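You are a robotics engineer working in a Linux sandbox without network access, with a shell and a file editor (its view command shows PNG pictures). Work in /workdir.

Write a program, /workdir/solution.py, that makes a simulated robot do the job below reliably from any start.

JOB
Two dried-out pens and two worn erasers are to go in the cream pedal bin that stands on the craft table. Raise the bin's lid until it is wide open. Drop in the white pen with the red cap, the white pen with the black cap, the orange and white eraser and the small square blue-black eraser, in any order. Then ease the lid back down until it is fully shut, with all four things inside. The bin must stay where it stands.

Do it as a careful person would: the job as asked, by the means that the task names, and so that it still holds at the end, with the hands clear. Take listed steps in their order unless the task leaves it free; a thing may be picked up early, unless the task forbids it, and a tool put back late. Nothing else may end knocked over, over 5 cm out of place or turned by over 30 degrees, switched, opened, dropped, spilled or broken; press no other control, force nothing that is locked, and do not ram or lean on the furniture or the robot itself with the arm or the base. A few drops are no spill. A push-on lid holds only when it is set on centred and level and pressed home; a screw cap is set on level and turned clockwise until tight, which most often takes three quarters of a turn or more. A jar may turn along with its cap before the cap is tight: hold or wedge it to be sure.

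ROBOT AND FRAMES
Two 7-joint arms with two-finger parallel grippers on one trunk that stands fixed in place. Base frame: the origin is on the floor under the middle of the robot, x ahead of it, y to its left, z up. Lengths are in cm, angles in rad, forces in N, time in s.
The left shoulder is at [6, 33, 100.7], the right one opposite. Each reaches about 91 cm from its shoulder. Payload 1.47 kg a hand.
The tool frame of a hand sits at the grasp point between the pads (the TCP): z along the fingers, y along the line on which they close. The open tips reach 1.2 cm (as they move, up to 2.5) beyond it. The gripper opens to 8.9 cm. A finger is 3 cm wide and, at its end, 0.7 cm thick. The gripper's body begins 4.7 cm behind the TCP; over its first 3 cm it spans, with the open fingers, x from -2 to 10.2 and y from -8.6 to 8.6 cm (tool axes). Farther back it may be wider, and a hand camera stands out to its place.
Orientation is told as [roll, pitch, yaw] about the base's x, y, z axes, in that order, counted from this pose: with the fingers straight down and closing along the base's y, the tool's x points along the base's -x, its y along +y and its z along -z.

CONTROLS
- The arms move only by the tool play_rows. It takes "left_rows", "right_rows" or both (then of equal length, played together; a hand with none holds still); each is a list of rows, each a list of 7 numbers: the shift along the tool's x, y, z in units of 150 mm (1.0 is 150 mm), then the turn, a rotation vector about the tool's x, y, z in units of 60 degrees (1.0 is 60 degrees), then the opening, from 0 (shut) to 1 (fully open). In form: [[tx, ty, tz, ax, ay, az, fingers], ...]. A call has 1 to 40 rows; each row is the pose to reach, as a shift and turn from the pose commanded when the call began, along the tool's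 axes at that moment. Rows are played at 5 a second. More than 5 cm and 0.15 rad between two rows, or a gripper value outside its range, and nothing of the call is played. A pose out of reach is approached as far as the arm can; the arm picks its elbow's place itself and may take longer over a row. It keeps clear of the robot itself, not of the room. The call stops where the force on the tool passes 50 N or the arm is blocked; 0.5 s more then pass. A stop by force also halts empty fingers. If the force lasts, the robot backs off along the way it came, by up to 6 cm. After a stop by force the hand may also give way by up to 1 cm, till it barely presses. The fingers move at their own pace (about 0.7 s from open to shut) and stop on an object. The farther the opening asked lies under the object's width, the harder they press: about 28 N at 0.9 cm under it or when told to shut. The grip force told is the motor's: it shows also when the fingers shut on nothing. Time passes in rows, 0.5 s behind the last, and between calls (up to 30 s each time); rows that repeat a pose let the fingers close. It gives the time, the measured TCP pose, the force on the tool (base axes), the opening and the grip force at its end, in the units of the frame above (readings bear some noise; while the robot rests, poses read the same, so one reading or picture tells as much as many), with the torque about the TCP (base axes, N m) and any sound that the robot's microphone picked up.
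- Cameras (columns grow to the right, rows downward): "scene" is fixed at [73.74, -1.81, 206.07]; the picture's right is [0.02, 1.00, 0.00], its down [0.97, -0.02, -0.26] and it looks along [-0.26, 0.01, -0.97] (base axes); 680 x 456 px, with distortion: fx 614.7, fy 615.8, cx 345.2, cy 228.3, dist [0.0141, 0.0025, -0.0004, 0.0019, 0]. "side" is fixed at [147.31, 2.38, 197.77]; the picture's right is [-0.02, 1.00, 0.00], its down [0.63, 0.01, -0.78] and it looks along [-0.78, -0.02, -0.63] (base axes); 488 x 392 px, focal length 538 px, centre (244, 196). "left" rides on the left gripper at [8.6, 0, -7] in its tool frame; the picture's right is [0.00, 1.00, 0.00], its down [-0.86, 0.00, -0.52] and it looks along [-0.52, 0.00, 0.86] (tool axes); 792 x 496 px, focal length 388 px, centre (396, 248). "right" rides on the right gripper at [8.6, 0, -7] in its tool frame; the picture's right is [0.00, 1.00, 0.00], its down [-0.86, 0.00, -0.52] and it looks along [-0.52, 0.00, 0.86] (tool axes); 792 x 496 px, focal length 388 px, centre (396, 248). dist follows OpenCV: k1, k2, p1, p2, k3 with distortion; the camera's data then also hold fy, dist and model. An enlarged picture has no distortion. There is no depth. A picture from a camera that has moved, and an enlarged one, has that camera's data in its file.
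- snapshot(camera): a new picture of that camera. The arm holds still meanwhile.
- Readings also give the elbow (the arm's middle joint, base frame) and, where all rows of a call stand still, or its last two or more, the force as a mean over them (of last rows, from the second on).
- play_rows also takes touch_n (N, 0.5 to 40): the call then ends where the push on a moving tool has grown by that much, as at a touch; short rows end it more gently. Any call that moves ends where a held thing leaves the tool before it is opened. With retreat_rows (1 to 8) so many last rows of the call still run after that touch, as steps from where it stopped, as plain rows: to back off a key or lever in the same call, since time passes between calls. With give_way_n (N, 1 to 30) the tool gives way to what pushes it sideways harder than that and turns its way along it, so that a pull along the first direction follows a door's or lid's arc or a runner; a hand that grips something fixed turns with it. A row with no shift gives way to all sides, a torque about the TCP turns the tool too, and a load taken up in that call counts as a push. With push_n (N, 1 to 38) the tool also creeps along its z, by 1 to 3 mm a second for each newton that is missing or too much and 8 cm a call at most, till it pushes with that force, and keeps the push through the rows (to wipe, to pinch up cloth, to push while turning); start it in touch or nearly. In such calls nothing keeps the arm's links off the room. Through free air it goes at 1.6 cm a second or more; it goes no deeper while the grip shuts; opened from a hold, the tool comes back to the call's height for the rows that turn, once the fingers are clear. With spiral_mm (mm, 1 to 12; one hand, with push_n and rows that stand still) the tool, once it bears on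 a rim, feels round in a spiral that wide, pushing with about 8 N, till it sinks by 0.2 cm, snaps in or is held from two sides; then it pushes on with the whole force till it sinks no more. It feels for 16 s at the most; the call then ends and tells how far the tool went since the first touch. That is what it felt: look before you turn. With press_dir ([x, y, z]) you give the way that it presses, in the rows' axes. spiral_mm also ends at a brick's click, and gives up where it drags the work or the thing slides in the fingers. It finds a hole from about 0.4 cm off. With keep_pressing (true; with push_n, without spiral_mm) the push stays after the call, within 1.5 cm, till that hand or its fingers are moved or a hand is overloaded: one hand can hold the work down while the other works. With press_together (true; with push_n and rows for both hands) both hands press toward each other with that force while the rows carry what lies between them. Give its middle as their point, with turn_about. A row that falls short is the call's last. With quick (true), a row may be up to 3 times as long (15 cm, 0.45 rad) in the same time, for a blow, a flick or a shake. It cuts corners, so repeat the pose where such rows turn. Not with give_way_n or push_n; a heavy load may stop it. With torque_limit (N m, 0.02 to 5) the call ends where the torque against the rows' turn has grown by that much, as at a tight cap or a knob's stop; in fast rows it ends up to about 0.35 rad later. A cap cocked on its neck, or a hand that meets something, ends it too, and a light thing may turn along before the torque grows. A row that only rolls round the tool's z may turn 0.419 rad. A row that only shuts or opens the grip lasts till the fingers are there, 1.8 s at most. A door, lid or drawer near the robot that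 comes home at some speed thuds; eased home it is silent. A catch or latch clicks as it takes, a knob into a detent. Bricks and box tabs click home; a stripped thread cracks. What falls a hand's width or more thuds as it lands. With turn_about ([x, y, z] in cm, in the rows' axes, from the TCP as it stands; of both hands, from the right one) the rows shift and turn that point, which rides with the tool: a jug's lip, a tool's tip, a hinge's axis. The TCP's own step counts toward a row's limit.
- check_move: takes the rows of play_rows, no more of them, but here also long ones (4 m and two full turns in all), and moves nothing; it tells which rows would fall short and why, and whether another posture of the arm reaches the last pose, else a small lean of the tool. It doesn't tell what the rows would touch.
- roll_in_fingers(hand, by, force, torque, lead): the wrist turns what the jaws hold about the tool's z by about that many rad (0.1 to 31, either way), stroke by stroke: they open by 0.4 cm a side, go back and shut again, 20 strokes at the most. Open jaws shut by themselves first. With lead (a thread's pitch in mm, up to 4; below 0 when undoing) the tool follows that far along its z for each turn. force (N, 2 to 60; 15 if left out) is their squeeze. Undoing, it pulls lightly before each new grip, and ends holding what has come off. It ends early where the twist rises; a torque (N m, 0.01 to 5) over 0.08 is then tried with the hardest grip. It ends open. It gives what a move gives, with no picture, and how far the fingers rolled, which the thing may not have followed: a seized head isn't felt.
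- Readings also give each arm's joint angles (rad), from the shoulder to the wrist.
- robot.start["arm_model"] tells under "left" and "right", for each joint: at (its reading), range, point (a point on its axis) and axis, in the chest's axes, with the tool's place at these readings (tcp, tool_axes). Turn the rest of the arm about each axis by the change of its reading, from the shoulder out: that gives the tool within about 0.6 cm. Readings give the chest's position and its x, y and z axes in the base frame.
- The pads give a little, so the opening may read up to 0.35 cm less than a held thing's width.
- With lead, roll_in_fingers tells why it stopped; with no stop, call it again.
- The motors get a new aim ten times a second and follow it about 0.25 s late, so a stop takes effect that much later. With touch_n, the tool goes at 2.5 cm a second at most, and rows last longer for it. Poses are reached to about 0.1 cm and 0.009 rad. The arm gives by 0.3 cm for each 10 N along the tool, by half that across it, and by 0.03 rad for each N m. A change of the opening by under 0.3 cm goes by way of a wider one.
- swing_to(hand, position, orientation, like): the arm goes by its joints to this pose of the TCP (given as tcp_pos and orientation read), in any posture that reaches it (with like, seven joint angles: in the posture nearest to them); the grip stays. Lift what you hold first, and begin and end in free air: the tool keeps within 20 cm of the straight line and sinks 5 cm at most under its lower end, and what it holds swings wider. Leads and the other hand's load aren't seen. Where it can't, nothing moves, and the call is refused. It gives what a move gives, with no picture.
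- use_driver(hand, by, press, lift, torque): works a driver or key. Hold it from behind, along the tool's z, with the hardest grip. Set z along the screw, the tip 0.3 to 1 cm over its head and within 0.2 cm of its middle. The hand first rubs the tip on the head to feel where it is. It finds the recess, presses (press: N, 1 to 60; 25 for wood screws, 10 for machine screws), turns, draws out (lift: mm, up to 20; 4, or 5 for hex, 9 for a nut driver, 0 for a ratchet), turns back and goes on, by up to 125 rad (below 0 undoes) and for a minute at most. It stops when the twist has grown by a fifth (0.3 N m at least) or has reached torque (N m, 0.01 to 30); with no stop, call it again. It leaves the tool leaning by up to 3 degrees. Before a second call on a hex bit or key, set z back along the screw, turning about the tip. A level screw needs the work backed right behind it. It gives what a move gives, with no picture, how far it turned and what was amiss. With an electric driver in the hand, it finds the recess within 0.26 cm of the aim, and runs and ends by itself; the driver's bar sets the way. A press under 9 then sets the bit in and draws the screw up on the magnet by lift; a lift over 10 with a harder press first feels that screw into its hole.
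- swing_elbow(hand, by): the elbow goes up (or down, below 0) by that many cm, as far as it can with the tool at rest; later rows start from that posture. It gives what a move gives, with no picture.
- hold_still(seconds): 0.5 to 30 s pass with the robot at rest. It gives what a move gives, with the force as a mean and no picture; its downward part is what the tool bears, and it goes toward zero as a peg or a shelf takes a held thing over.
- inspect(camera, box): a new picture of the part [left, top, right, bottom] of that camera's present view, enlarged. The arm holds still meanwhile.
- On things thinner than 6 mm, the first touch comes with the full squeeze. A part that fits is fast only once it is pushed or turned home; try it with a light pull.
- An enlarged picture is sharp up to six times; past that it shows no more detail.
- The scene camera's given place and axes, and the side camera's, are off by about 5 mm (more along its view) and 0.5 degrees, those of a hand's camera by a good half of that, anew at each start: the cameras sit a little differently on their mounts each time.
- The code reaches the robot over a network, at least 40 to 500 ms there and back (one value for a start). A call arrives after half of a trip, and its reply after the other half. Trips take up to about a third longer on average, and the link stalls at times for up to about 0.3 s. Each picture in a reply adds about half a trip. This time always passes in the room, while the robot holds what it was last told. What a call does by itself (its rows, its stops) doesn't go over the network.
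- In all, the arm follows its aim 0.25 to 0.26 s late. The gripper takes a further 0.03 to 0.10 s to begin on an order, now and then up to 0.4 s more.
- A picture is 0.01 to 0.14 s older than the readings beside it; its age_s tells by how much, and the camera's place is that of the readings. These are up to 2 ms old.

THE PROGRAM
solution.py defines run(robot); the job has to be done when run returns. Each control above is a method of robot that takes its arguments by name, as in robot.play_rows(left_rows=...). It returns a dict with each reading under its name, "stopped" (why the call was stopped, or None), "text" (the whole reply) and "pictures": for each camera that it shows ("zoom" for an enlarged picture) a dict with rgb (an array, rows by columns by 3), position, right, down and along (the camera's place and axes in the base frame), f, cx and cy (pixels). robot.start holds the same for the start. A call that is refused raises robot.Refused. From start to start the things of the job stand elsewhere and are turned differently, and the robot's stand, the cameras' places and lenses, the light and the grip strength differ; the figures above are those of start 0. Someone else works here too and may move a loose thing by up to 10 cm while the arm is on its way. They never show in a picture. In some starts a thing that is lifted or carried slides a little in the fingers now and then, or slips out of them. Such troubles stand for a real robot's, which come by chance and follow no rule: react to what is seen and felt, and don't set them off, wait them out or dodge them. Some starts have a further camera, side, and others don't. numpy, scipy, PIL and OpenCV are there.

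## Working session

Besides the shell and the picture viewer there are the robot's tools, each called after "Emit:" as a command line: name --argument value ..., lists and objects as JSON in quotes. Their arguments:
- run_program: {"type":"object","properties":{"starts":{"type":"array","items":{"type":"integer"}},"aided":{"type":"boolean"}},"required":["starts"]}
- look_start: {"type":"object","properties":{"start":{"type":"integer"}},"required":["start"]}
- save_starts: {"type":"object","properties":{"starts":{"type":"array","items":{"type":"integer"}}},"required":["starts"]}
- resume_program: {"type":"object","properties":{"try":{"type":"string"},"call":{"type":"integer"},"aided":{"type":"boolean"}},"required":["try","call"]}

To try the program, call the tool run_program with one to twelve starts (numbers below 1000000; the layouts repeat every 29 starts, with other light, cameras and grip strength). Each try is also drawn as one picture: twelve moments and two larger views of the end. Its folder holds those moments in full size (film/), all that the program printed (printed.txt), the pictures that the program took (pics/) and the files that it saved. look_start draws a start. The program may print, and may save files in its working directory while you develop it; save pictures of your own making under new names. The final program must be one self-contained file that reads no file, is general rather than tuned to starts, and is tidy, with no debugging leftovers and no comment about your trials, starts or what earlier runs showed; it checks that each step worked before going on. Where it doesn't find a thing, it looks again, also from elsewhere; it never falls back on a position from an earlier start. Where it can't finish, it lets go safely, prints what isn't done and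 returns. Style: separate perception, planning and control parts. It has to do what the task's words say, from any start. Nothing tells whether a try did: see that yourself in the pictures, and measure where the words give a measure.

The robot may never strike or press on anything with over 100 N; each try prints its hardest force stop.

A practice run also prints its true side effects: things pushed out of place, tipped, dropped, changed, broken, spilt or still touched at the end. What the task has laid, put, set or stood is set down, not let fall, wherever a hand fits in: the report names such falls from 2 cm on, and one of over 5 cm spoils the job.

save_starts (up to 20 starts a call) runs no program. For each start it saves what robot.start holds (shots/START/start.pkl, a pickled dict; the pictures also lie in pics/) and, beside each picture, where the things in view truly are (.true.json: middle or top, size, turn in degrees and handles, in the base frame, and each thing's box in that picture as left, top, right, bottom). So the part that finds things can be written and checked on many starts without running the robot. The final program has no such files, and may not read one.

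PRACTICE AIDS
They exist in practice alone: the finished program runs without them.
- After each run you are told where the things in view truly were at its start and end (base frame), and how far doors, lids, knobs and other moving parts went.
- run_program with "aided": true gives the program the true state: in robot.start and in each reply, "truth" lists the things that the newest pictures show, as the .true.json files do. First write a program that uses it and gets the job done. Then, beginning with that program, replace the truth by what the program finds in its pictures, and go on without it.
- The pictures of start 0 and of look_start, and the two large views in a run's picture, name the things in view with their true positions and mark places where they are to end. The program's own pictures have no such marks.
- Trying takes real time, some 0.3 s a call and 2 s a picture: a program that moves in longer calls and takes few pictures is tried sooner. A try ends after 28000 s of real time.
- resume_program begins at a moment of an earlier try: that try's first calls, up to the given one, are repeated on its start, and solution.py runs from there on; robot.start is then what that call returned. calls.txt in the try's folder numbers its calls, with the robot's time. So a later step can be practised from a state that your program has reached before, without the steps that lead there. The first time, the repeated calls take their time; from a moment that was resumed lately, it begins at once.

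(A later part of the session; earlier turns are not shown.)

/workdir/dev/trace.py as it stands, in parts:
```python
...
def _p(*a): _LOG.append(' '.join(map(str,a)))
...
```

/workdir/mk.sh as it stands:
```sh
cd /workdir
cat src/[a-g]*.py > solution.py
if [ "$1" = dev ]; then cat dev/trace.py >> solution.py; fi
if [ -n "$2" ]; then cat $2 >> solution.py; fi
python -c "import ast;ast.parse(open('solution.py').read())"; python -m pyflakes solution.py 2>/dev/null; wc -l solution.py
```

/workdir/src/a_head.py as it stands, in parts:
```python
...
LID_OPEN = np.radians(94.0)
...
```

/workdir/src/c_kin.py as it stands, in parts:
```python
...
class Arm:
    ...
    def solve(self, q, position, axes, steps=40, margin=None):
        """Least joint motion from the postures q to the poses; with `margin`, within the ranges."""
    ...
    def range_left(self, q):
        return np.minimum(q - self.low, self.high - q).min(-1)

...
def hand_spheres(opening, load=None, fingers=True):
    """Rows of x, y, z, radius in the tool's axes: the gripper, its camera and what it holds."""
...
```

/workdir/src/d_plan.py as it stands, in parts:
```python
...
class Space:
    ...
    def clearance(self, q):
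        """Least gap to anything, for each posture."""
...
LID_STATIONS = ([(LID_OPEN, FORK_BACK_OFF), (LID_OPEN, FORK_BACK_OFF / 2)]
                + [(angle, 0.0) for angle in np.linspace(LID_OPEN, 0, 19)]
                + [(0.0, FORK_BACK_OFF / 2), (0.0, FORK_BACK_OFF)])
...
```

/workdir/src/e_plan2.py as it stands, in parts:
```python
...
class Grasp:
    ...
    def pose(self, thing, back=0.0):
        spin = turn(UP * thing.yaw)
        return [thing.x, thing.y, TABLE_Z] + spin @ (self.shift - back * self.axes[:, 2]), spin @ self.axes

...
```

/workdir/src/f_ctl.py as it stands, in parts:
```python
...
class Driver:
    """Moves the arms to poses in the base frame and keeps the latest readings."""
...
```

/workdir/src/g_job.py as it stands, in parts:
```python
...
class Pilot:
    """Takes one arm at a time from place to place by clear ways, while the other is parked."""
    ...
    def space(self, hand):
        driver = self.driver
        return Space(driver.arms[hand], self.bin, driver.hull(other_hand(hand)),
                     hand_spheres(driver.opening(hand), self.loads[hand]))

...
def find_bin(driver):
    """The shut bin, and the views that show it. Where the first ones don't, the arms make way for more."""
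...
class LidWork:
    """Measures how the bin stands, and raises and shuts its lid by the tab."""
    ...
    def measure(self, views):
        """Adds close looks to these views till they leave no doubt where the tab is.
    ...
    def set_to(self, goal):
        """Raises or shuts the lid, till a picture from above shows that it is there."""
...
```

```bash
cd /workdir; cat src/c_kin.py; sed -n 1,200p src/d_plan.py
```

```text
# ======================================================================================
# Planning: arm kinematics, clearances, free paths, and plans for the lid and the things
# ======================================================================================

NO_SPHERES = np.zeros((0, 4))


class Arm:
    """Kinematics of one arm and a hull of spheres round it, for many postures at once."""

    def __init__(self, start, hand):
        model = start["arm_model"][hand]
        chest, chest_axes = np.array(start["chest position"]), np.array(start["chest axes"]).T
        self.hand = hand
        self.rest = np.array(model["at"])
        self.low, self.high = np.array(model["range"]).T
        self.points = np.array(model["point"]) @ chest_axes.T + chest
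        self.axes = unit(model["axis"]) @ chest_axes.T
        self.tcp = chest_axes @ np.array(model["tcp"]) + chest
        self.tool = Rotation.from_matrix(chest_axes @ np.array(model["tool_axes"]).T).as_matrix()
        self.cross = np.array([np.cross(np.eye(3), axis) for axis in self.axes])
        self.link, self.centres, self.radii = self._link_spheres()

    def _link_spheres(self):
        """For each sphere: the joint that carries it, its centre at rest and its radius."""
        shoulder, _, upper, elbow, wrist, _, flange = self.points
        mirror = 1 if self.hand == "right" else -1
        shoulder_side, elbow_side, wrist_side = mirror * self.axes[1], -mirror * self.axes[3], mirror * self.axes[5]
        fore = self.axes[4] * np.sign(self.axes[4] @ (wrist - elbow))
        along, z = unit(upper - shoulder), self.tool[:, 2]
        spheres = [(0, shoulder - h * UP, 6.6) for h in (7, 14, 21)]
        spheres += [(0, shoulder, 7.0),
                    (1, shoulder + 7 * shoulder_side, 6.2),
                    (1, shoulder + 7 * shoulder_side + 7 * along, 6.2),
                    (1, shoulder + 5 * shoulder_side + 13 * along, 6.2),
                    (1, shoulder + 15 * along, 5.8),
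                    (2, shoulder + 22 * along, 5.8),
                    (2, elbow, 6.3),
                    (3, elbow + 6.5 * elbow_side, 5.8),
                    (3, wrist - 29.5 * fore + 6.5 * elbow_side + (elbow - wrist + 34.25 * fore) / 2, 5.8),
                    (3, wrist - 25 * fore + 5 * elbow_side, 5.8),
                    (3, wrist - 23 * fore, 5.2),
                    (3, wrist - 17 * fore, 5.0),
                    (4, wrist - 12 * fore - 1.5 * wrist_side, 5.4),
                    (4, wrist - 6 * fore - 5.5 * wrist_side, 5.0),
                    (4, wrist - 5.5 * wrist_side, 5.0),
                    (5, wrist, 5.4),
                    (5, flange - 11.5 * z, 5.0),
                    (5, flange - 7 * z, 4.7),
                    (5, flange - 3 * z, 4.6)]
        link, centres, radii = zip(*spheres)
        return np.array(link), np.array(centres), np.array(radii)

    def _chain(self, q):
        """Rotation and shift of every link from its place at rest: (7, N, 3, 3), (7, N, 3)."""
        change = np.atleast_2d(q) - self.rest
        rotation, shift = np.eye(3), np.zeros(3)
        rotations, shifts = [], []
        for point, cross, angle in zip(self.points, self.cross, change.T[:, :, None, None]):
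            on_axis = rotation @ point + shift
            rotation = rotation @ (np.eye(3) + np.sin(angle) * cross + (1 - np.cos(angle)) * (cross @ cross))
            shift = on_axis - rotation @ point
            rotations.append(rotation)
            shifts.append(shift)
        return np.array(rotations), np.array(shifts)

    def pose(self, q):
        """TCP positions (N, 3) and tool axes (N, 3, 3)."""
        rotations, shifts = self._chain(q)
        return rotations[6] @ self.tcp + shifts[6], rotations[6] @ self.tool

    def jacobian(self, q):
        """The pose, and its Jacobian (N, 6, 7) in m and rad."""
        rotations, shifts = self._chain(q)
        tcp = rotations[6] @ self.tcp + shifts[6]
        points = (rotations @ self.points[:, None, :, None])[..., 0] + shifts
        axes = (rotations @ self.axes[:, None, :, None])[..., 0]
        columns = np.concatenate([np.cross(axes, tcp - points) / 100, axes], -1)
        return tcp, rotations[6] @ self.tool, columns.transpose(1, 2, 0)

    def solve(self, q, position, axes, steps=40, margin=None):
        """Least joint motion from the postures q to the poses; with `margin`, within the ranges."""
        q = np.array(np.atleast_2d(q), float)
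        for step in range(steps + 1):
            tcp, tool, jacobian = self.jacobian(q)
            error = np.hstack([(position - tcp) / 100, turn_vector(axes @ tool.transpose(0, 2, 1))])
            reached = np.abs(error).max(1) < 5e-4
            if step == steps or reached.all():
                return q, reached
            across = jacobian.transpose(0, 2, 1)
            change = (across @ np.linalg.solve(jacobian @ across + 1e-4 * np.eye(6), error[..., None]))[..., 0]
            q += change / np.maximum(1, np.abs(change).max(1, keepdims=True) / 0.4)
            if margin is not None:
                q = np.clip(q, self.low + margin, self.high - margin)

    def range_left(self, q):
        return np.minimum(q - self.low, self.high - q).min(-1)

    def agility(self, q):
        """Zero where the arm is stretched or otherwise cannot move the tool every way."""
        jacobian = self.jacobian(q)[2]
        return np.sqrt(np.abs(np.linalg.eigvalsh(jacobian @ jacobian.transpose(0, 2, 1))[:, 0]))

    def elbow(self, q):
        """The elbow's height, and how far that is under the top of its circle round the arm's line."""
        rotations, shifts = self._chain(q)
        elbow, wrist = (rotations[i] @ self.points[i] + shifts[i] - self.points[0] for i in (3, 4))
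        line = unit(wrist)
        spoke = elbow - line * (elbow * line).sum(1, keepdims=True)
        top = np.linalg.norm(spoke, axis=1) * np.linalg.norm(line[:, :2], axis=1)
        return elbow[:, 2] + self.points[0, 2], top - spoke[:, 2]

    def spheres(self, q, hand):
        """Centres (N, S, 3) and radii (S) of the links' spheres, followed by those of `hand`."""
        rotations, shifts = self._chain(q)
        link = np.r_[self.link, np.full(len(hand), 6)]
        rest = np.vstack([self.centres, self.tcp + hand[:, :3] @ self.tool.T])
        centres = np.empty((rotations.shape[1], len(link), 3))
        for joint in range(7):
            on = link == joint
            centres[:, on] = rest[on] @ rotations[joint].transpose(0, 2, 1) + shifts[joint][:, None]
        return centres, np.r_[self.radii, hand[:, 3]]

    def hull(self, q, opening):
        """Rows of x, y, z, radius round the arm and its hand in one posture."""
        centres, radii = self.spheres(q, hand_spheres(opening))
        return np.column_stack([centres[0], radii])

    def apart(self, q, other):
        """How far the links lie apart at the most, in these postures and the others."""
        one, two = (self.spheres(postures, NO_SPHERES)[0] for postures in (q, other))
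        return np.linalg.norm(one - two, axis=-1).max(1)

    def turned_out(self, angles):
        """The rest posture, turned outward at the shoulder by each of these angles."""
        return self.rest + np.outer(angles, np.sign(self.axes[0, 2] * self.points[0, 1]) * np.eye(7)[0])


def hand_spheres(opening, load=None, fingers=True):
    """Rows of x, y, z, radius in the tool's axes: the gripper, its camera and what it holds."""
    half, tip = opening / 2, tip_reach(opening)
    rows = [(0, 0, -14.0, 4.2), (8.9, 0, -7.8, 2.4), (5.5, 0, -10.8, 1.7), (-4.2, 0, -9.2, 1.9), (-4.2, 0, -11.2, 1.9)]
    for side in (-1, 1):
        rows += [(0, side * 1.8, -10.5, 3.6), (0, side * 2.0, -7.0, 2.8), (0, side * 3.8, -17.0, 2.0),
                 (0, side * (half * 0.7 + 3.4), tip - 8.0, 2.3), (0, side * (half + 1.3), tip - 5.3, 1.8)]
    if fingers:
        for side, x, (back, radius) in product((-1, 1), (-1, 1), ((0.45, 0.55), (1.8, 0.8), (3.3, 1.0))):
            rows.append((x * (FINGER_HALF_WIDTH - 0.7 * radius), side * (half + 0.7 * radius), tip - back, radius))
    return np.array(rows, float) if load is None else np.vstack([rows, load])


SAFE_Z = TABLE_Z + 17.0   # over all that stands on the table, except the bin
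TABLE_FRONT = 22.0        # the table begins no nearer than this
SIDE_LIMIT = 72.0         # the arms stay this near to the robot's middle, clear of the walls
MAST = np.array([-8.0, 0.0])
MAST_HEAD = np.array([-7.0, 0.0, 154.0])
RANGE_MARGIN = 0.12
TRAVEL_CLEARANCE = 2.5
LOW_RISK = 1.0            # of a route with a load: no better one is sought
NO_WAY = 100.0            # the cost of what can't be done


def corner_distance(*excess):
    """Signed distance to a body, from how far a point lies outside each pair of its faces."""
    outside = np.sqrt(sum(np.maximum(e, 0) ** 2 for e in excess))
    return outside + np.minimum(np.maximum.reduce(excess), 0)


def box_distance(points, low, high):
    return corner_distance(*(np.maximum(a - points[..., i], points[..., i] - b)
                             for i, (a, b) in enumerate(zip(low, high))))


def bin_distance(bin_, points):
    """Distance to the bin's wall, pedal, lid and tab."""
    local = (points - bin_.foot) @ bin_.axes
    radius = np.hypot(local[..., 0], local[..., 1])
    wall = corner_distance(np.abs(radius - BIN_RADIUS + 0.6) - 0.6, points[..., 2] - RIM_Z)
    pedal = box_distance(local, (BIN_RADIUS - 1, -PEDAL_HALF_WIDTH, 0),
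                         (PEDAL_END, PEDAL_HALF_WIDTH, PEDAL_Z - TABLE_Z))
    local = (points - bin_.hinge) @ bin_.lid_axes() - [BIN_RADIUS, 0, 0]
    beyond, height = np.hypot(local[..., 0], local[..., 1]) - BIN_RADIUS, local[..., 2]
    lid = np.maximum(corner_distance(beyond, np.abs(height - LID_HEIGHT / 2) - LID_HEIGHT / 2),
                     (beyond + height - 1.5) / np.sqrt(2))
    tab = box_distance(local, (BIN_RADIUS - 1, -TAB_HALF_WIDTH, -0.1), (TAB_END, TAB_HALF_WIDTH, 0.5))
    return np.minimum.reduce([wall, pedal, lid, tab])


def sphere_gaps(centres, radii, others, other_radii):
    """Gaps (N, S, T) between the spheres (N, S, 3) and the spheres (T, 3) or (N, T, 3)."""
    squares = ((centres ** 2).sum(-1)[..., None] + (others ** 2).sum(-1)[..., None, :]
               - 2 * centres @ np.swapaxes(others, -1, -2))
    return np.sqrt(np.maximum(squares, 0)) - radii[:, None] - other_radii


@dataclass(frozen=True)
class Space:
    """What one arm has to keep clear of, and the shape of its hand meanwhile."""
    arm: Arm
    bin: Bin
    other_arm: np.ndarray         # as from Arm.hull
    hand: np.ndarray              # as from hand_spheres
    hand_floor: float = SAFE_Z    # the hand stays above this height

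    def clearance(self, q):
        """Least gap to anything, for each posture."""
        centres, radii = self.arm.spheres(q, self.hand)
        link = np.r_[self.arm.link, np.full(len(self.hand), 6)]
        own = [sphere_gaps(centres[:, far], radii[far], centres[:, near], radii[near]).min((1, 2))
               for far, near in ((link >= 4, link <= 1), (link == 6, (link == 2) | (link == 3)))]
        centres, radii, link = centres[:, link > 0], radii[link > 0], link[link > 0]
        floor = np.select([link == 6, link == 5], [self.hand_floor, min(SAFE_Z, self.hand_floor + 14)], SAFE_Z)
        gaps = np.minimum.reduce([
            bin_distance(self.bin, centres),
            corner_distance(TABLE_FRONT - centres[..., 0], centres[..., 2] - floor) + TRAVEL_CLEARANCE,
            centres[..., 2] - np.minimum(floor, TABLE_Z + 6.0) + TRAVEL_CLEARANCE,
            SIDE_LIMIT - np.abs(centres[..., 1]) + TRAVEL_CLEARANCE,
            np.linalg.norm(centres[..., :2] - MAST, axis=-1) - 5.0,
            np.linalg.norm(centres - MAST_HEAD, axis=-1) - 12.0]) - radii
        other = sphere_gaps(centres, radii, self.other_arm[:, :3], self.other_arm[:, 3]).min((1, 2), initial=np.inf)
        return np.minimum.reduce([gaps.min(1), other - 1.0, own[0] + 0.5, own[1] + 1.5])


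def posture_cost(arm, q, now):
    """Prefers little joint motion, and postures with the elbow high and room left in every joint."""
    weights = np.array([1.0, 1.5, 1.0, 1.0, 0.7, 0.7, 0.4])
    return (np.linalg.norm((q - now) * weights, axis=-1) + 6 * np.maximum(0, 0.45 - arm.range_left(q))
            + 0.1 * np.maximum(0, arm.elbow(q)[1] - 4.0))


def postures_for(arm, now, positions, axes, rng, tries):
    """Postures that reach the poses, from varied first guesses, and the index of each one's pose."""
    index = np.repeat(np.arange(len(positions)), tries)
    spread = np.tile(np.linspace(0.0, 1.4, tries), len(positions))[:, None]
    guesses = np.where(rng.random((len(index), 1)) < 0.5, now, arm.rest)
    guesses = guesses + spread * rng.normal(size=guesses.shape)
    guesses[:, 6] = rng.uniform(-2.5, 2.5, len(index))
    margin = RANGE_MARGIN + 0.1
    guesses = np.clip(guesses, arm.low + margin, arm.high - margin)
    q, reached = arm.solve(guesses, positions[index], axes[index], steps=30, margin=margin)
    return q[reached], index[reached]


def track(arm, q, positions, axes):
    """One step of a row move as the arm would make it; also whether it goes well."""
    after, reached = arm.solve(q, positions, axes, steps=4)
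    return after, reached & (np.abs(after - q).max(1) < 0.35) & (arm.range_left(after) > RANGE_MARGIN)


def joint_line(start, goal, step=0.04):
    count = int(np.abs(goal - start).max() / step) + 2
    return np.linspace(start, goal, count)


def dense(route):
    """Closely spaced postures on a route, which is a list of corner postures."""
    return np.vstack([joint_line(a, b)[1:] for a, b in zip(route, route[1:])])


def rows_between(positions, axes):
    """How many rows the tool takes from each of these closely spaced poses to the next."""
    turns = turn_vector(axes[1:] @ axes[:-1].transpose(0, 2, 1))
    return 0.05 + np.maximum(np.linalg.norm(np.diff(positions, axis=0), axis=1) / 4.0,
                             np.linalg.norm(turns, axis=1) / 0.125)


def way_test(space, start, goal, ceiling=np.inf, slack=0.0):
    """A test of whether the way through some corners is free. Near tight ends it asks for less room."""
    arm, ends = space.arm, np.array([start, goal])
    gap_at_ends, agility_at_ends = space.clearance(ends), arm.agility(ends)

    def free(*corners):
        line = dense(corners)
        from_ends = np.linalg.norm(line[:, None] - ends, axis=-1)
        gap = np.minimum(TRAVEL_CLEARANCE, (gap_at_ends - 0.3 + 2.0 * from_ends).min(1)) - slack * TRAVEL_CLEARANCE
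        agility = np.minimum(0.05, (0.7 * agility_at_ends + 0.02 * from_ends).min(1)) * (1 - slack)
        return (arm.pose(line)[0][:, 2].max() < ceiling and (arm.agility(line) >= agility).all()
                and (space.clearance(line) >= gap).all())
    return free


def plan_route(space, start, goal, rng, ceiling=np.inf):
    """A free route from start to goal, found by growing a random tree from either end; or None."""
    arm, free = space.arm, way_test(space, start, goal, ceiling)
    if free(start, goal):
        return [start, goal]
    trees = [([start], [None]), ([goal], [None])]
    for attempt in range(900):
        (nodes, parents), (far_nodes, far_parents) = trees[attempt % 2], trees[1 - attempt % 2]
        aim = start + rng.random() * (goal - start) + rng.normal(size=7) * (0.3 + attempt / 600)
        aim = np.clip(aim, arm.low + RANGE_MARGIN, arm.high - RANGE_MARGIN)
        near = int(np.linalg.norm(np.array(nodes) - aim, axis=1).argmin())
        step = aim - nodes[near]
        new = nodes[near] + step * min(1.0, rng.uniform(0.2, 1.0) / np.linalg.norm(step))
        if not free(nodes[near], new):
            continue
        nodes.append(new)
        parents.append(near)
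        meet = int(np.linalg.norm(np.array(far_nodes) - new, axis=1).argmin())
        if free(new, far_nodes[meet]):
            path = branch(nodes, parents, len(nodes) - 1)[::-1] + branch(far_nodes, far_parents, meet)
            return shorten(path if attempt % 2 == 0 else path[::-1], free, rng)
    return None


def branch(nodes, parents, index):
    """The nodes from this one back to the tree's root."""
    path = []
    while index is not None:
        path.append(nodes[index])
        index = parents[index]
    return path


def shorten(path, free, rng):
    """Drops needless corners and draws the others toward the straight way."""
    for _ in range(40):
        if len(path) == 2:
            break
        i = rng.integers(1, len(path) - 1)
        before, after = path[i - 1], path[i + 1]
        drawn = path[i] + rng.uniform(0.2, 0.7) * ((before + after) / 2 - path[i]) * (rng.random(7) < 0.6)
        if free(before, after):
            del path[i]
        elif free(before, drawn, after):
            path[i] = drawn
    return path


def fall_odds(bin_, front, places):
    """The odds that a thing which falls from these places bounces off the table or out of reach."""
    x, y, z = places.T
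    scatter = 1.0 + 0.17 * np.maximum(0, z - TABLE_Z) + np.maximum(0, z - RIM_Z)
    room = np.array([x - front, TABLE_AREA[1, 0] - 8.0 - x, TABLE_AREA[1, 1] - np.abs(y)])
    beside_mouth = ramp(np.hypot(x - bin_.x, y - bin_.y), 6.0, 10.0)
    return beside_mouth * (1 - np.tanh(0.85 * room / scatter)).sum(0) / 2


def carry_risk(space, front, route):
    """How long a loaded hand is on this route, weighted by what a slip there would risk."""
    positions, axes = space.arm.pose(np.vstack([route[0], dense(route)]))
    return rows_between(positions, axes) @ (0.02 + fall_odds(space.bin, front, positions[1:]))


def lower_risk(space, front, route, rng):
    """Adds and shifts corners at random, and keeps the changes that leave the route free and less risky."""
    arm, free, least = space.arm, way_test(space, route[0], route[-1]), carry_risk(space, front, route)
    for _ in range(300):
        i = rng.integers(1, len(route))
```

```bash
cd /workdir; grep -l "pop('side'\|pop(\"side\"\|fixed_cameras *= *\['scene'\]" runs/*/solution.py | tr '\n' ' '; echo; for d in runs/0*; do [ -d $d/pics ] && [ ! -f $d/pics/000_side.png ] && echo -n "$d "; done; echo; grep -h "LIDWAY\|ARC" runs/*_start{16,45,74,103,132,161,190,219,306}/log.txt 2>/dev/null | cut -c1-120
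```

```text
runs/038_start1/solution.py runs/038_start14/solution.py runs/038_start19/solution.py runs/038_start24/solution.py runs/038_start5/solution.py runs/038_start9/solution.py runs/062_start17/solution.py runs/062_start179/solution.py runs/062_start19/solution.py runs/062_start21/solution.py runs/062_start3/solution.py runs/062_start6/solution.py 
runs/023_start76 
ARC right c7.4 0>94 t=67 seen 94 AFAR 
ARC right c7.0 94>0 t=413 seen 0 
ARC right c7.7 0>94 t=71 seen 95 AFAR 
ARC right c7.5 94>0 t=413 seen 0 
ARC right c7.8 0>94 t=72 seen 93 AFAR 
ARC right c7.6 94>0 t=370 seen 0 
L(57,-5) L(57,-5) BIN 65.13 -4.85 yaw 180.7 (+90: -89.3) n=6 LIDWAY LIDWAY LIDWAY seen 0 AFAR L(57,-5) L(56,-5) BIN 65.0
ARC right c7.5 0>94 t=115 seen 94 AFAR 
ARC right c7.2 94>0 t=428 seen 0 
```

```bash
cd /workdir; cat > dev/x_noside.py <<'E'

_run2=run
def run(robot):
    robot.start['pictures'].pop('side',None); _run2(robot)
E
cat >> dev/trace.py <<'E'
_lw2=lid_way_is_clear
def lid_way_is_clear(space,q,plan,raising):
    r=_lw2(space,q,plan,raising)
    if not r or plan.cost>3:
        out=[]
        for q0 in (plan.posture,q):
            W=[]; qq=q0
            for angle,back in LID_STATIONS[::-1] if raising else LID_STATIONS:
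                qq,ok=space.arm.solve(qq,*plan.pose(space.bin,angle,back),steps=6)
                W.append((replace(space,bin=replace(space.bin,lid=angle),hand=hand_spheres(3.0,fingers=False)).clearance(qq)[0],space.arm.range_left(qq)[0],ok[0]))
            out.append(np.min(W,0).round(2).tolist())
        _p('WAY',out,'dq',(q-plan.posture).round(2).tolist())
    return r
E
sh mk.sh dev dev/x_noside.py
```

```text
2135 solution.py
```

Emit:
run_program --starts '[251,253,245,242,235,237,248,249,238,254,256,277]'

```text
start 251: the program ran to its end; ended at 465 s after 148 calls; force stops 0; side effects: none; picture: runs/066_start251/film.png
truly, at the start (base frame, cm): pedal bin lid middle [58.3, 7.2, 112.3], turned to -0.0 degrees (shut 0.0, open 94.0); eraser middle [67.9, 23.6, 76.6], turned 175.0 degrees; pedal bin middle [58.3, 7.1, 93.2], turned 178.0 degrees; navy eraser block middle [65.8, -30.3, 76.6], turned 62.0 degrees; black fine liner middle [57.1, -14.7, 76.6], turned 0.0 degrees; red fine liner middle [56.0, 36.4, 76.6], turned 0.0 degrees
truly, at the end (base frame, cm): pedal bin lid middle [58.3, 7.2, 112.3], turned to -0.0 degrees (shut 0.0, open 94.0); eraser middle [57.6, 5.3, 79.0], turned -75.0 degrees; pedal bin middle [58.3, 7.1, 93.2], turned 178.0 degrees; navy eraser block middle [54.9, 5.5, 79.6], turned -111.0 degrees; black fine liner middle [64.1, 9.1, 79.5], turned -126.0 degrees; red fine liner middle [59.4, 7.7, 79.0], turned 25.0 degrees
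truly, parts that move: pedal bin lid turns from 0 (shut) to 94 (open) degrees: -0 at the start, -0 to 94 on the way, -0 at the end; pedal turns from 0 (shut) to 6 (open) degrees: -0 at the start, -0 to -0 on the way, -0 at the end; heat tool switch slides from 0 (shut) to 8 (open) mm: 0 at the start, 0 to 0 on the way, 0 at the end; stamp cleaner pump slides from 0 (shut) to 6 (open) mm: -0 at the start, -0 to -0 on the way, -0 at the end
Done: all four things are in the bin and its lid is shut.

start 253: the program ran to its end; ended at 403 s after 149 calls; force stops 0; side effects: none; picture: runs/066_start253/film.png
truly, at the start (base frame, cm): pedal bin lid middle [52.9, 5.8, 112.3], turned to -0.0 degrees (shut 0.0, open 94.0); eraser middle [45.8, 41.6, 76.6], turned 58.0 degrees; pedal bin middle [52.9, 5.7, 93.2], turned -173.0 degrees; navy eraser block middle [43.7, -23.3, 76.6], turned 13.0 degrees; black fine liner middle [37.1, -19.7, 76.6], turned 0.0 degrees; red fine liner middle [36.0, 31.4, 76.6], turned 0.0 degrees
truly, at the end (base frame, cm): pedal bin lid middle [52.9, 5.8, 112.3], turned to -0.0 degrees (shut 0.0, open 94.0); eraser middle [52.7, 6.7, 79.0], turned 94.0 degrees; pedal bin middle [52.9, 5.7, 93.2], turned -173.0 degrees; navy eraser block middle [52.3, 7.4, 80.1], turned 111.0 degrees; black fine liner middle [49.7, 0.0, 79.0], turned -91.0 degrees; red fine liner middle [57.6, 9.8, 79.0], turned -163.0 degrees
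truly, parts that move: pedal bin lid turns from 0 (shut) to 94 (open) degrees: -0 at the start, -0 to 94 on the way, -0 at the end; pedal turns from 0 (shut) to 6 (open) degrees: -0 at the start, -0 to -0 on the way, -0 at the end; heat tool switch slides from 0 (shut) to 8 (open) mm: 0 at the start, 0 to 0 on the way, 0 at the end; stamping platform lid turns from 0 (shut) to 115 (open) degrees: -0.2 at the start, -0.2 to -0.2 on the way, -0.2 at the end
Done: all four things are in the bin and its lid is shut.

start 245: the program ran to its end; ended at 459 s after 144 calls; force stops 0; side effects: none; picture: runs/066_start245/film.png
truly, at the start (base frame, cm): pedal bin lid middle [49.8, -0.9, 112.3], turned to -0.0 degrees (shut 0.0, open 94.0); eraser middle [43.7, 31.2, 76.6], turned -63.0 degrees; pedal bin middle [49.8, -1.0, 93.2], turned -173.0 degrees; navy eraser block middle [35.5, -36.4, 76.6], turned 89.0 degrees; black fine liner middle [32.1, -24.7, 76.6], turned 0.0 degrees; red fine liner middle [31.0, 26.4, 76.6], turned 0.0 degrees
truly, at the end (base frame, cm): pedal bin lid middle [49.8, -0.9, 112.3], turned to -0.0 degrees (shut 0.0, open 94.0); eraser middle [43.6, 4.5, 79.0], turned -173.0 degrees; pedal bin middle [49.8, -1.0, 93.2], turned -173.0 degrees; navy eraser block middle [47.3, 0.9, 79.6], turned 64.0 degrees; black fine liner middle [47.9, 4.3, 79.0], turned -38.0 degrees; red fine liner middle [51.9, -4.5, 79.0], turned 75.0 degrees
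truly, parts that move: pedal bin lid turns from 0 (shut) to 94 (open) degrees: -0 at the start, -0 to 94 on the way, -0 at the end; pedal turns from 0 (shut) to 6 (open) degrees: -0 at the start, -0 to -0 on the way, -0 at the end; stamping platform lid turns from 0 (shut) to 115 (open) degrees: -0.2 at the start, -0.2 to -0.2 on the way, -0.2 at the end; heat tool switch slides from 0 (shut) to 8 (open) mm: 0 at the start, 0 to 0 on the way, 0 at the end; stamp cleaner pump slides from 0 (shut) to 6 (open) mm: -0 at the start, -0 to -0 on the way, -0 at the end
Done: all four things are in the bin and its lid is shut.

start 242: the program ran to its end; ended at 417 s after 160 calls; force stops 0; side effects: none; picture: runs/066_start242/film.png
truly, at the start (base frame, cm): pedal bin lid middle [49.8, -10.3, 112.3], turned to -0.0 degrees (shut 0.0, open 94.0); eraser middle [43.4, 10.4, 76.6], turned -7.0 degrees; pedal bin middle [49.8, -10.4, 93.2], turned -165.0 degrees; navy eraser block middle [28.5, -36.4, 76.6], turned -156.0 degrees; black fine liner middle [32.1, -24.7, 76.6], turned 0.0 degrees; red fine liner middle [31.0, 26.4, 76.6], turned 0.0 degrees
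truly, at the end (base frame, cm): pedal bin lid middle [49.8, -10.3, 112.3], turned to -0.0 degrees (shut 0.0, open 94.0); eraser middle [56.5, -14.6, 79.0], turned 15.0 degrees; pedal bin middle [49.8, -10.4, 93.2], turned -165.0 degrees; navy eraser block middle [49.0, -8.6, 79.0], turned -149.0 degrees; black fine liner middle [44.4, -12.1, 79.0], turned 53.0 degrees; red fine liner middle [52.6, -18.4, 79.0], turned 109.0 degrees
truly, parts that move: pedal bin lid turns from 0 (shut) to 94 (open) degrees: -0 at the start, -0 to 94 on the way, -0 at the end; pedal turns from 0 (shut) to 6 (open) degrees: -0 at the start, -0 to -0 on the way, -0 at the end; stamp cleaner pump slides from 0 (shut) to 6 (open) mm: -0 at the start, -0 to -0 on the way, -0 at the end; heat tool switch slides from 0 (shut) to 8 (open) mm: 0 at the start, 0 to 0 on the way, 0 at the end
Done: all four things are in the bin and its lid is shut.

start 235: the program ran to its end; ended at 326 s after 130 calls; force stops 0; side effects: none; picture: runs/066_start235/film.png
truly, at the start (base frame, cm): pedal bin lid middle [53.7, 4.9, 112.3], turned to -0.0 degrees (shut 0.0, open 94.0); eraser middle [44.4, 42.0, 76.6], turned 177.0 degrees; pedal bin middle [53.8, 4.9, 93.2], turned -85.0 degrees; navy eraser block middle [45.9, -31.1, 76.6], turned 143.0 degrees; black fine liner middle [37.1, -19.7, 76.6], turned 0.0 degrees; red fine liner middle [36.0, 31.4, 76.6], turned 0.0 degrees
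truly, at the end (base frame, cm): pedal bin lid middle [53.7, 4.9, 112.3], turned to -0.0 degrees (shut 0.0, open 94.0); eraser middle [50.0, 3.7, 79.0], turned 104.0 degrees; pedal bin middle [53.8, 4.9, 93.2], turned -85.0 degrees; navy eraser block middle [52.8, 5.0, 79.7], turned 132.0 degrees; black fine liner middle [47.0, 7.1, 79.0], turned 174.0 degrees; red fine liner middle [54.8, 4.6, 79.0], turned 49.0 degrees
truly, parts that move: pedal bin lid turns from 0 (shut) to 94 (open) degrees: -0 at the start, -0 to 94 on the way, -0 at the end; pedal turns from 0 (shut) to 6 (open) degrees: -0 at the start, -0 to -0 on the way, -0 at the end; heat tool switch slides from 0 (shut) to 8 (open) mm: 0 at the start, 0 to 0 on the way, 0 at the end; stamping platform lid turns from 0 (shut) to 115 (open) degrees: -0.2 at the start, -0.2 to -0.2 on the way, -0.2 at the end
Done: all four things are in the bin and its lid is shut.

start 237: the program ran to its end; ended at 405 s after 156 calls; force stops 0; side effects: none; picture: runs/066_start237/film.png
truly, at the start (base frame, cm): pedal bin lid middle [53.2, -11.2, 112.3], turned to -0.0 degrees (shut 0.0, open 94.0); eraser middle [44.9, 31.3, 76.6], turned -4.0 degrees; pedal bin middle [53.3, -11.2, 93.2], turned -83.0 degrees; navy eraser block middle [56.4, -34.4, 76.6], turned 66.0 degrees; black fine liner middle [37.1, -24.7, 76.6], turned 0.0 degrees; red fine liner middle [36.0, 26.4, 76.6], turned 0.0 degrees
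truly, at the end (base frame, cm): pedal bin lid middle [53.2, -11.2, 112.3], turned to -0.0 degrees (shut 0.0, open 94.0); eraser middle [50.9, -9.8, 79.7], turned 104.0 degrees; pedal bin middle [53.3, -11.2, 93.2], turned -83.0 degrees; navy eraser block middle [59.7, -9.8, 79.0], turned 98.0 degrees; black fine liner middle [52.8, -8.0, 79.0], turned 92.0 degrees; red fine liner middle [51.5, -16.7, 79.0], turned 95.0 degrees
truly, parts that move: pedal bin lid turns from 0 (shut) to 94 (open) degrees: -0 at the start, -0 to 94 on the way, -0 at the end; pedal turns from 0 (shut) to 6 (open) degrees: -0 at the start, -0 to -0 on the way, -0 at the end; heat tool switch slides from 0 (shut) to 8 (open) mm: 0 at the start, 0 to 0 on the way, 0 at the end; stamp cleaner pump slides from 0 (shut) to 6 (open) mm: -0 at the start, -0 to -0 on the way, -0 at the end; stamping platform lid turns from 0 (shut) to 115 (open) degrees: -0.2 at the start, -0.2 to -0.2 on the way, -0.2 at the end; seal press lever turns from 24 (shut) to 0 (open) degrees: 24 at the start, 24 to 24 on the way, 24 at the end; tag punch lever turns from 24 (shut) to 0 (open) degrees: 24 at the start, 24 to 24 on the way, 24 at the end
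Done: all four things are in the bin and its lid is shut.

start 248: the program ran to its end; ended at 347 s after 132 calls; force stops 0; side effects: none; picture: runs/066_start248/film.png
truly, at the start (base frame, cm): pedal bin lid middle [64.9, -5.0, 112.3], turned to -0.0 degrees (shut 0.0, open 94.0); eraser middle [46.6, 8.8, 76.6], turned 153.0 degrees; pedal bin middle [65.0, -5.0, 93.2], turned -90.0 degrees; navy eraser block middle [45.0, -13.6, 76.6], turned -72.0 degrees; black fine liner middle [47.1, -24.7, 76.6], turned 0.0 degrees; red fine liner middle [46.0, 26.4, 76.6], turned 0.0 degrees
truly, at the end (base frame, cm): pedal bin lid middle [64.9, -5.0, 112.3], turned to -0.0 degrees (shut 0.0, open 94.0); eraser middle [67.5, -6.5, 79.0], turned 174.0 degrees; pedal bin middle [65.0, -5.0, 93.2], turned -90.0 degrees; navy eraser block middle [60.4, -7.6, 79.6], turned 116.0 degrees; black fine liner middle [63.0, -10.6, 79.0], turned 73.0 degrees; red fine liner middle [64.4, -13.6, 79.0], turned 88.0 degrees
truly, parts that move: pedal bin lid turns from 0 (shut) to 94 (open) degrees: -0 at the start, -0 to 94 on the way, -0 at the end; pedal turns from 0 (shut) to 6 (open) degrees: -0 at the start, -0 to -0 on the way, -0 at the end; heat tool switch slides from 0 (shut) to 8 (open) mm: 0 at the start, 0 to 0 on the way, 0 at the end; stamp cleaner pump slides from 0 (shut) to 6 (open) mm: -0 at the start, -0 to -0 on the way, -0 at the end
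Done: all four things are in the bin and its lid is shut.

start 249: the program ran to its end; ended at 365 s after 135 calls; force stops 0; side effects: none; picture: runs/066_start249/film.png
truly, at the start (base frame, cm): pedal bin lid middle [59.9, -30.0, 112.3], turned to -0.0 degrees (shut 0.0, open 94.0); eraser middle [63.5, -13.4, 76.6], turned 17.0 degrees; pedal bin middle [60.0, -30.0, 93.2], turned -90.0 degrees; navy eraser block middle [47.1, -51.5, 76.6], turned 123.0 degrees; black fine liner middle [42.1, -49.7, 76.6], turned 0.0 degrees; red fine liner middle [41.0, 1.4, 76.6], turned 0.0 degrees; pedal middle [45.0, -30.0, 79.9], turned to -0.0 degrees (shut 0.0, open 6.0)
truly, at the end (base frame, cm): pedal bin lid middle [59.9, -30.0, 112.3], turned to -0.0 degrees (shut 0.0, open 94.0); eraser middle [57.2, -27.8, 79.6], turned 86.0 degrees; pedal bin middle [60.0, -30.0, 93.2], turned -90.0 degrees; navy eraser block middle [67.1, -23.5, 79.0], turned -157.0 degrees; black fine liner middle [60.3, -33.5, 79.9], turned -30.0 degrees; red fine liner middle [56.8, -31.2, 79.0], turned -147.0 degrees
truly, parts that move: pedal bin lid turns from 0 (shut) to 94 (open) degrees: -0 at the start, -0 to 94 on the way, -0 at the end; pedal turns from 0 (shut) to 6 (open) degrees: -0 at the start, -0 to -0 on the way, -0 at the end; stamping platform lid turns from 0 (shut) to 115 (open) degrees: -0.2 at the start, -0.2 to -0.2 on the way, -0.2 at the end; heat tool switch slides from 0 (shut) to 8 (open) mm: 0 at the start, 0 to 0 on the way, 0 at the end; stamp cleaner pump slides from 0 (shut) to 6 (open) mm: -0 at the start, -0 to -0 on the way, -0 at the end
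The pen with the red cap has slipped out of the fingers.
Done: all four things are in the bin and its lid is shut.

start 238: the program ran to its end; ended at 428 s after 159 calls; force stops 0; side effects: none; picture: runs/066_start238/film.png
truly, at the start (base frame, cm): pedal bin lid middle [50.8, -4.8, 112.3], turned to -0.0 degrees (shut 0.0, open 94.0); eraser middle [32.0, -0.7, 76.6], turned 151.0 degrees; pedal bin middle [50.8, -4.7, 93.2], turned 9.0 degrees; navy eraser block middle [42.8, -28.7, 76.6], turned -174.0 degrees; black fine liner middle [37.1, -29.7, 76.6], turned 0.0 degrees; red fine liner middle [36.0, 21.4, 76.6], turned 0.0 degrees
truly, at the end (base frame, cm): pedal bin lid middle [50.8, -4.8, 112.3], turned to -0.0 degrees (shut 0.0, open 94.0); eraser middle [50.7, -8.8, 79.5], turned 29.0 degrees; pedal bin middle [50.8, -4.7, 93.2], turned 9.0 degrees; navy eraser block middle [52.5, 3.5, 79.0], turned 133.0 degrees; black fine liner middle [44.5, -7.9, 79.0], turned 9.0 degrees; red fine liner middle [54.8, -11.1, 79.0], turned 129.0 degrees
truly, parts that move: pedal bin lid turns from 0 (shut) to 94 (open) degrees: -0 at the start, -0 to 94 on the way, -0 at the end; pedal turns from 0 (shut) to 6 (open) degrees: -0 at the start, -0 to -0 on the way, -0 at the end; stamping platform lid turns from 0 (shut) to 115 (open) degrees: -0.2 at the start, -0.2 to -0.2 on the way, -0.2 at the end; heat tool switch slides from 0 (shut) to 8 (open) mm: 0 at the start, 0 to 0 on the way, 0 at the end; stamp cleaner pump slides from 0 (shut) to 6 (open) mm: -0 at the start, -0 to -0 on the way, -0 at the end
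Done: all four things are in the bin and its lid is shut.

start 254: the program ran to its end; ended at 559 s after 174 calls; force stops 0; side effects: none; picture: runs/066_start254/film.png
truly, at the start (base frame, cm): pedal bin lid middle [43.6, 4.9, 112.3], turned to -0.0 degrees (shut 0.0, open 94.0); eraser middle [43.7, 28.8, 76.6], turned -151.0 degrees; pedal bin middle [43.6, 4.8, 93.2], turned 178.0 degrees; navy eraser block middle [49.7, -33.6, 76.6], turned -78.0 degrees; black fine liner middle [37.1, -19.7, 76.6], turned 0.0 degrees; red fine liner middle [36.0, 31.4, 76.6], turned 0.0 degrees
truly, at the end (base frame, cm): pedal bin lid middle [43.6, 4.9, 112.3], turned to -0.0 degrees (shut 0.0, open 94.0); eraser middle [43.9, 9.8, 79.0], turned 113.0 degrees; pedal bin middle [43.6, 4.8, 93.2], turned 178.0 degrees; navy eraser block middle [46.0, 5.4, 79.6], turned -56.0 degrees; black fine liner middle [52.4, 5.1, 79.0], turned -175.0 degrees; red fine liner middle [45.4, 3.3, 79.0], turned -57.0 degrees
truly, parts that move: pedal bin lid turns from 0 (shut) to 94 (open) degrees: -0 at the start, -0 to 94 on the way, -0 at the end; pedal turns from 0 (shut) to 6 (open) degrees: -0 at the start, -0 to -0 on the way, -0 at the end; heat tool switch slides from 0 (shut) to 8 (open) mm: 0 at the start, 0 to 0 on the way, 0 at the end; stamp cleaner pump slides from 0 (shut) to 6 (open) mm: -0 at the start, -0 to -0 on the way, -0 at the end; seal press lever turns from 24 (shut) to 0 (open) degrees: 24 at the start, 24 to 24 on the way, 24 at the end; tag punch lever turns from 24 (shut) to 0 (open) degrees: 24 at the start, 24 to 24 on the way, 24 at the end
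Done: all four things are in the bin and its lid is shut.

start 256: the program ran to its end; ended at 487 s after 151 calls; force stops 0; side effects: none; picture: runs/066_start256/film.png
truly, at the start (base frame, cm): pedal bin lid middle [45.8, 5.9, 112.3], turned to -0.0 degrees (shut 0.0, open 94.0); eraser middle [45.4, 42.7, 76.6], turned 13.0 degrees; pedal bin middle [45.8, 5.8, 93.2], turned -161.0 degrees; navy eraser block middle [45.5, -35.2, 76.6], turned -143.0 degrees; black fine liner middle [37.1, -19.7, 76.6], turned 0.0 degrees; red fine liner middle [36.0, 31.4, 76.6], turned 0.0 degrees
truly, at the end (base frame, cm): pedal bin lid middle [45.8, 5.9, 112.3], turned to -0.0 degrees (shut 0.0, open 94.0); eraser middle [46.1, 3.6, 79.6], turned 114.0 degrees; pedal bin middle [45.8, 5.8, 93.2], turned -161.0 degrees; navy eraser block middle [50.0, 7.1, 79.8], turned -100.0 degrees; black fine liner middle [50.8, 6.2, 79.0], turned -98.0 degrees; red fine liner middle [41.4, 4.1, 79.0], turned -154.0 degrees
truly, parts that move: pedal bin lid turns from 0 (shut) to 94 (open) degrees: -0 at the start, -0 to 94 on the way, -0 at the end; pedal turns from 0 (shut) to 6 (open) degrees: -0 at the start, -0 to -0 on the way, -0 at the end; heat tool switch slides from 0 (shut) to 8 (open) mm: 0 at the start, 0 to 0 on the way, 0 at the end; stamp cleaner pump slides from 0 (shut) to 6 (open) mm: -0 at the start, -0 to -0 on the way, -0 at the end; stamping platform lid turns from 0 (shut) to 115 (open) degrees: -0.2 at the start, -0.2 to -0.2 on the way, -0.2 at the end; seal press lever turns from 24 (shut) to 0 (open) degrees: 24 at the start, 24 to 24 on the way, 24 at the end
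The blue-black eraser has slipped out of the fingers.
Done: all four things are in the bin and its lid is shut.

start 277: the program ran to its end; ended at 398 s after 134 calls; force stops 0; side effects: none; picture: runs/066_start277/film.png
truly, at the start (base frame, cm): pedal bin lid middle [64.9, -5.0, 112.3], turned to -0.0 degrees (shut 0.0, open 94.0); eraser middle [46.6, 8.8, 76.6], turned 153.0 degrees; pedal bin middle [65.0, -5.0, 93.2], turned -90.0 degrees; navy eraser block middle [45.0, -13.6, 76.6], turned -72.0 degrees; black fine liner middle [47.1, -24.7, 76.6], turned 0.0 degrees; red fine liner middle [46.0, 26.4, 76.6], turned 0.0 degrees
truly, at the end (base frame, cm): pedal bin lid middle [64.9, -5.0, 112.3], turned to -0.0 degrees (shut 0.0, open 94.0); eraser middle [64.2, -5.2, 79.0], turned 35.0 degrees; pedal bin middle [65.0, -5.0, 93.2], turned -90.0 degrees; navy eraser block middle [64.2, -5.0, 80.1], turned 114.0 degrees; black fine liner middle [67.1, -10.3, 79.0], turned 141.0 degrees; red fine liner middle [61.7, -0.7, 79.0], turned 84.0 degrees
truly, parts that move: pedal bin lid turns from 0 (shut) to 94 (open) degrees: -0 at the start, -0 to 94 on the way, -0 at the end; pedal turns from 0 (shut) to 6 (open) degrees: -0 at the start, -0 to -0 on the way, -0 at the end; heat tool switch slides from 0 (shut) to 8 (open) mm: 0 at the start, 0 to 0 on the way, 0 at the end; stamp cleaner pump slides from 0 (shut) to 6 (open) mm: -0 at the start, -0 to -0 on the way, -0 at the end
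Done: all four things are in the bin and its lid is shut.
```

```bash
cd /workdir; grep -H "NOTARR\|NOGRIP\|NOTIN\|NOPLAN\|NOTRAVEL\|WAY\|ANEW\|BEND\|REPLAN\|None\|GAINED\|notgained" runs/066_*/log.txt | sed 's/runs.066_start//; s/.log.txt//' | cut -c1-330; grep -h "BIN" runs/066_*/log.txt | sed 's/.*n=//' | cut -c1-3 | tr '\n' ' '
```

```text
237:orange t=199 (45.2 31.4 -2 s1.00) 0.4/s1.00 0.4/s1.00 l c4.4 q0[0,1,-2,0,0] NOGRIP AFAR 
238:blue-b t=282 (42.8 -28.5 7 s0.71) 0.2/s0.89 0.3/s0.87 r c2.2 q0[0,0,0,0,0] NOGRIP AFAR 
248:L(56,-5) L(56,-5) BIN 65.06 -4.66 yaw 180.8 (+90: -89.2) n=5 WAY [[0.88, 0.23, 1.0], [0.88, 0.23, 1.0]] dq [0.03, -0.07, -0.01, 0.01, 0.04, 0.06, -0.06] 
248:blue-b t=238 (44.9 -13.4 18 s0.82) 0.2/s0.88 0.2/s0.90 l c3.8 q0[0,0,0,0,0] w2.79 R1.0^118 g <thud> WAY [[0.96, 0.24, 1.0], [0.96, 0.24, 1.0]] dq [-0.0, 0.02, -0.02, -0.0, 0.06, 0.01, -0.04] 
249:L(52,-30) L(52,-30) BIN 60.43 -29.84 yaw 181.0 (+90: -89.0) n=5 WAY [[1.17, 0.39, 1.0], [1.17, 0.38, 1.0]] dq [-0.0, 0.01, 0.0, -0.0, 0.01, 0.0, -0.01] 
249:  NOTARR t=89 right the held thing left th [0.  0.  0.1] [0.9, 0.6, -0.3] w0.01 <thud> NOTIN [41.  2. 76.] AFAR 
249:blue-b t=248 (47.3 -51.3 32 s0.93) 0.4/s0.83 0.4/s0.87 r c4.5 q0[0,2,0,0,0] w2.79 R0.7^118 g <thud> WAY [[1.15, 0.4, 1.0], [1.14, 0.29, 1.0]] dq [0.01, 0.04, -0.07, -0.02, 0.09, 0.02, -0.03] 
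254:blue-b t=316 (49.8 -33.6 13 s0.91) 0.2/s0.92 0.3/s0.85 r c7.4 q0[0,0,0,0,0] NOGRIP AFAR 
256:  NOTARR t=329 right the held thing left th [ 0.2 -3.  -4.4] [-0.1, -0.1, 0.3] w0.00 <thud> NOTRAVEL right NOTIN [ 45. -30.  76.] AFAR 
277:L(56,-5) L(56,-5) BIN 64.88 -4.95 yaw 180.8 (+90: -89.2) n=5 WAY [[0.96, 0.23, 1.0], [0.96, 0.23, 1.0]] dq [0.01, -0.06, 0.0, 0.01, 0.03, 0.06, -0.05] 
277:blue-b t=264 (45.0 -13.6 18 s0.88) 0.2/s0.89 0.1/s0.89 r c4.4 q0[0,0,-3,0,0] w2.82 R1.2^117 g <thud> WAY [[1.01, 0.26, 1.0], [1.01, 0.25, 1.0]] dq [-0.01, 0.03, -0.03, 0.01, 0.08, 0.0, -0.04] 
5  5  5  5  5  5 W 5 W 5  5  5  5  5 W 
```

```bash
cd /workdir; cat > dev/x_way.py <<'E'

def run(robot):
    try:
        driver=Driver(robot); bin_,views=find_bin(driver); pilot=Pilot(driver,bin_); lid=LidWork(pilot)
        lid.measure(views); lid.set_to(LID_OPEN)
    except Exception: print(traceback.format_exc())
    print(' '.join(_LOG))
E
sh mk.sh dev dev/x_way.py; cat runs/065_start219/pics/000_scene.json | head -c 100
```

```text
2138 solution.py
{"position": [43.25, 4.85, 209.62], "right": [-0.316, -0.9488, 0.0], "down": [-0.943, 0.314, -0.1104
```

Emit:
run_program --starts '[219]'

```text
start 219: the program ran to its end; ended at 92 s after 35 calls; force stops 0; side effects: none; picture: runs/067_start219/film.png
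truly, at the start (base frame, cm): pedal bin lid middle [64.9, -5.0, 112.3], turned to -0.0 degrees (shut 0.0, open 94.0); eraser middle [46.6, 8.8, 76.6], turned 153.0 degrees; pedal bin middle [65.0, -5.0, 93.2], turned -90.0 degrees; navy eraser block middle [45.0, -13.6, 76.6], turned -72.0 degrees; black fine liner middle [47.1, -24.7, 76.6], turned 0.0 degrees; red fine liner middle [46.0, 26.4, 76.6], turned 0.0 degrees
truly, at the end (base frame, cm): pedal bin lid middle [79.8, -5.0, 123.4], turned to 94.0 degrees (shut 0.0, open 94.0); eraser middle [46.6, 8.8, 76.6], turned 153.0 degrees; pedal bin middle [65.0, -5.0, 93.2], turned -90.0 degrees; navy eraser block middle [45.0, -13.6, 76.6], turned -72.0 degrees; black fine liner middle [47.1, -24.7, 76.6], turned 0.0 degrees; red fine liner middle [46.0, 26.4, 76.6], turned 0.0 degrees
truly, parts that move: pedal bin lid turns from 0 (shut) to 94 (open) degrees: -0 at the start, -0 to 94 on the way, 94 at the end; pedal turns from 0 (shut) to 6 (open) degrees: -0 at the start, -0 to -0 on the way, -0 at the end
L(57,-5) L(57,-5) BIN 65.13 -4.86 yaw 180.6 (+90: -89.4) n=6 WAY [[0.9, 0.23, 1.0], [0.9, 0.23, 1.0]] dq [0.01, -0.02, -0.0, -0.0, 0.0, 0.01, -0.01] 
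ARC right c7.3 0>94 t=73 seen 94
```

```bash
cd /workdir; cat > dev/x_way2.py <<'E'

def run(robot):
    R=robot.start; print({k:v for k,v in R.items() if k.startswith(('right','left_j','stopped'))}); print(R.get('text','')[:300])
E
sh mk.sh dev dev/x_way2.py; sed -n 255,282p src/d_plan.py; grep -n "def stretch_by_rows" -A22 src/*.py
```

```text
2134 solution.py
FORK_PINCH = -0.4         # in place of the play, where the tab must not rattle
CREEP_FROM, CREEP_TO = np.radians([4.0, -0.1])     # the last of the lid's way down, which it goes very slowly
LID_STATIONS = ([(LID_OPEN, FORK_BACK_OFF), (LID_OPEN, FORK_BACK_OFF / 2)]
                + [(angle, 0.0) for angle in np.linspace(LID_OPEN, 0, 19)]
                + [(0.0, FORK_BACK_OFF / 2), (0.0, FORK_BACK_OFF)])


def usable_shapes(shapes, side):
    """The nearest shapes from this side in which both fingers have a good hold of the tab."""
    azimuth = np.clip(shapes[:, 0] * side, np.radians(25), np.radians(118))
    most = np.interp(azimuth, np.radians([50, 70, 85]), np.radians([0, 15, 42]))
    return np.column_stack([azimuth * side, np.clip(shapes[:, 1], -most, most)])


def fork_opening(slant, play=FORK_PLAY):
    return (FORK_BITE * np.tan(np.abs(slant)) + TAB_THICKNESS + play) / np.cos(slant)


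def fork_poses(bin_, shapes, angle, back=0.0):
    """Tool poses of forks (N, 2) round the tab at this angle of the lid, or drawn `back` from it."""
    azimuth, slant = np.atleast_2d(shapes).T
    side, opening = np.sign(azimuth)[:, None], fork_opening(slant)
    level = -heading(azimuth)
    outward = side * heading(azimuth - np.pi / 2)
    z = level * np.cos(slant)[:, None] + UP * np.sin(slant)[:, None]
    lead = (opening / 2 * np.sin(np.abs(slant)))[:, None]
    tips = lead * level + np.column_stack([0 * slant, (TAB_HALF_WIDTH - FORK_BITE) * np.sin(azimuth),
                                           TAB_RISE + FORK_BITE / 2 * np.tan(slant)])
src/d_plan.py:230:def stretch_by_rows(space, q, path):
src/d_plan.py-231-    """How many postures of the path the arm can follow by its tool poses alone.
src/d_plan.py-232-
src/d_plan.py-233-    The arm places its elbow itself, so it strays from the path and has to be set right at times."""
src/d_plan.py-234-    arm, path, followed = space.arm, np.array(path), []
src/d_plan.py-235-    for position, axes in zip(*arm.pose(path)):
src/d_plan.py-236-        q, _ = arm.solve(q, position, axes, steps=4)
src/d_plan.py-237-        followed.append(q[0])
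src/d_plan.py-238-    followed = np.array(followed)
src/d_plan.py-239-    sound = ((arm.apart(followed, path) < 7.0) & (np.abs(followed - path).max(1) < 0.8)
src/d_plan.py-240-             & (arm.range_left(followed) > np.minimum(RANGE_MARGIN, arm.range_left(path)) - 0.06)
src/d_plan.py-241-             & (space.clearance(followed) > np.minimum(1.5, space.clearance(path) - 0.8)))
src/d_plan.py-242-    return len(path) if sound.all() else int(sound.argmin())
src/d_plan.py-243-
src/d_plan.py-244-
src/d_plan.py-245-# ---- The lid ---------------------------------------------------------------------------
src/d_plan.py-246-# The fingers are set loosely round the tab, as a fork: they guide the lid but cannot drag the
src/d_plan.py-247-# bin. A fork's shape is (azimuth, slant): how far round from the tab's front the hand comes,
src/d_plan.py-248-# with the side as its sign, and how far it points out of the lid's plane.
src/d_plan.py-249-
src/d_plan.py-250-FORK_PLAY = 0.9           # of the tab between the fingers
src/d_plan.py-251-FORK_SPARE = 1.5          # more opening while the fingers come and go
src/d_plan.py-252-FORK_BITE = 2.2           # how far the fingers reach past the tab's side edge
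```

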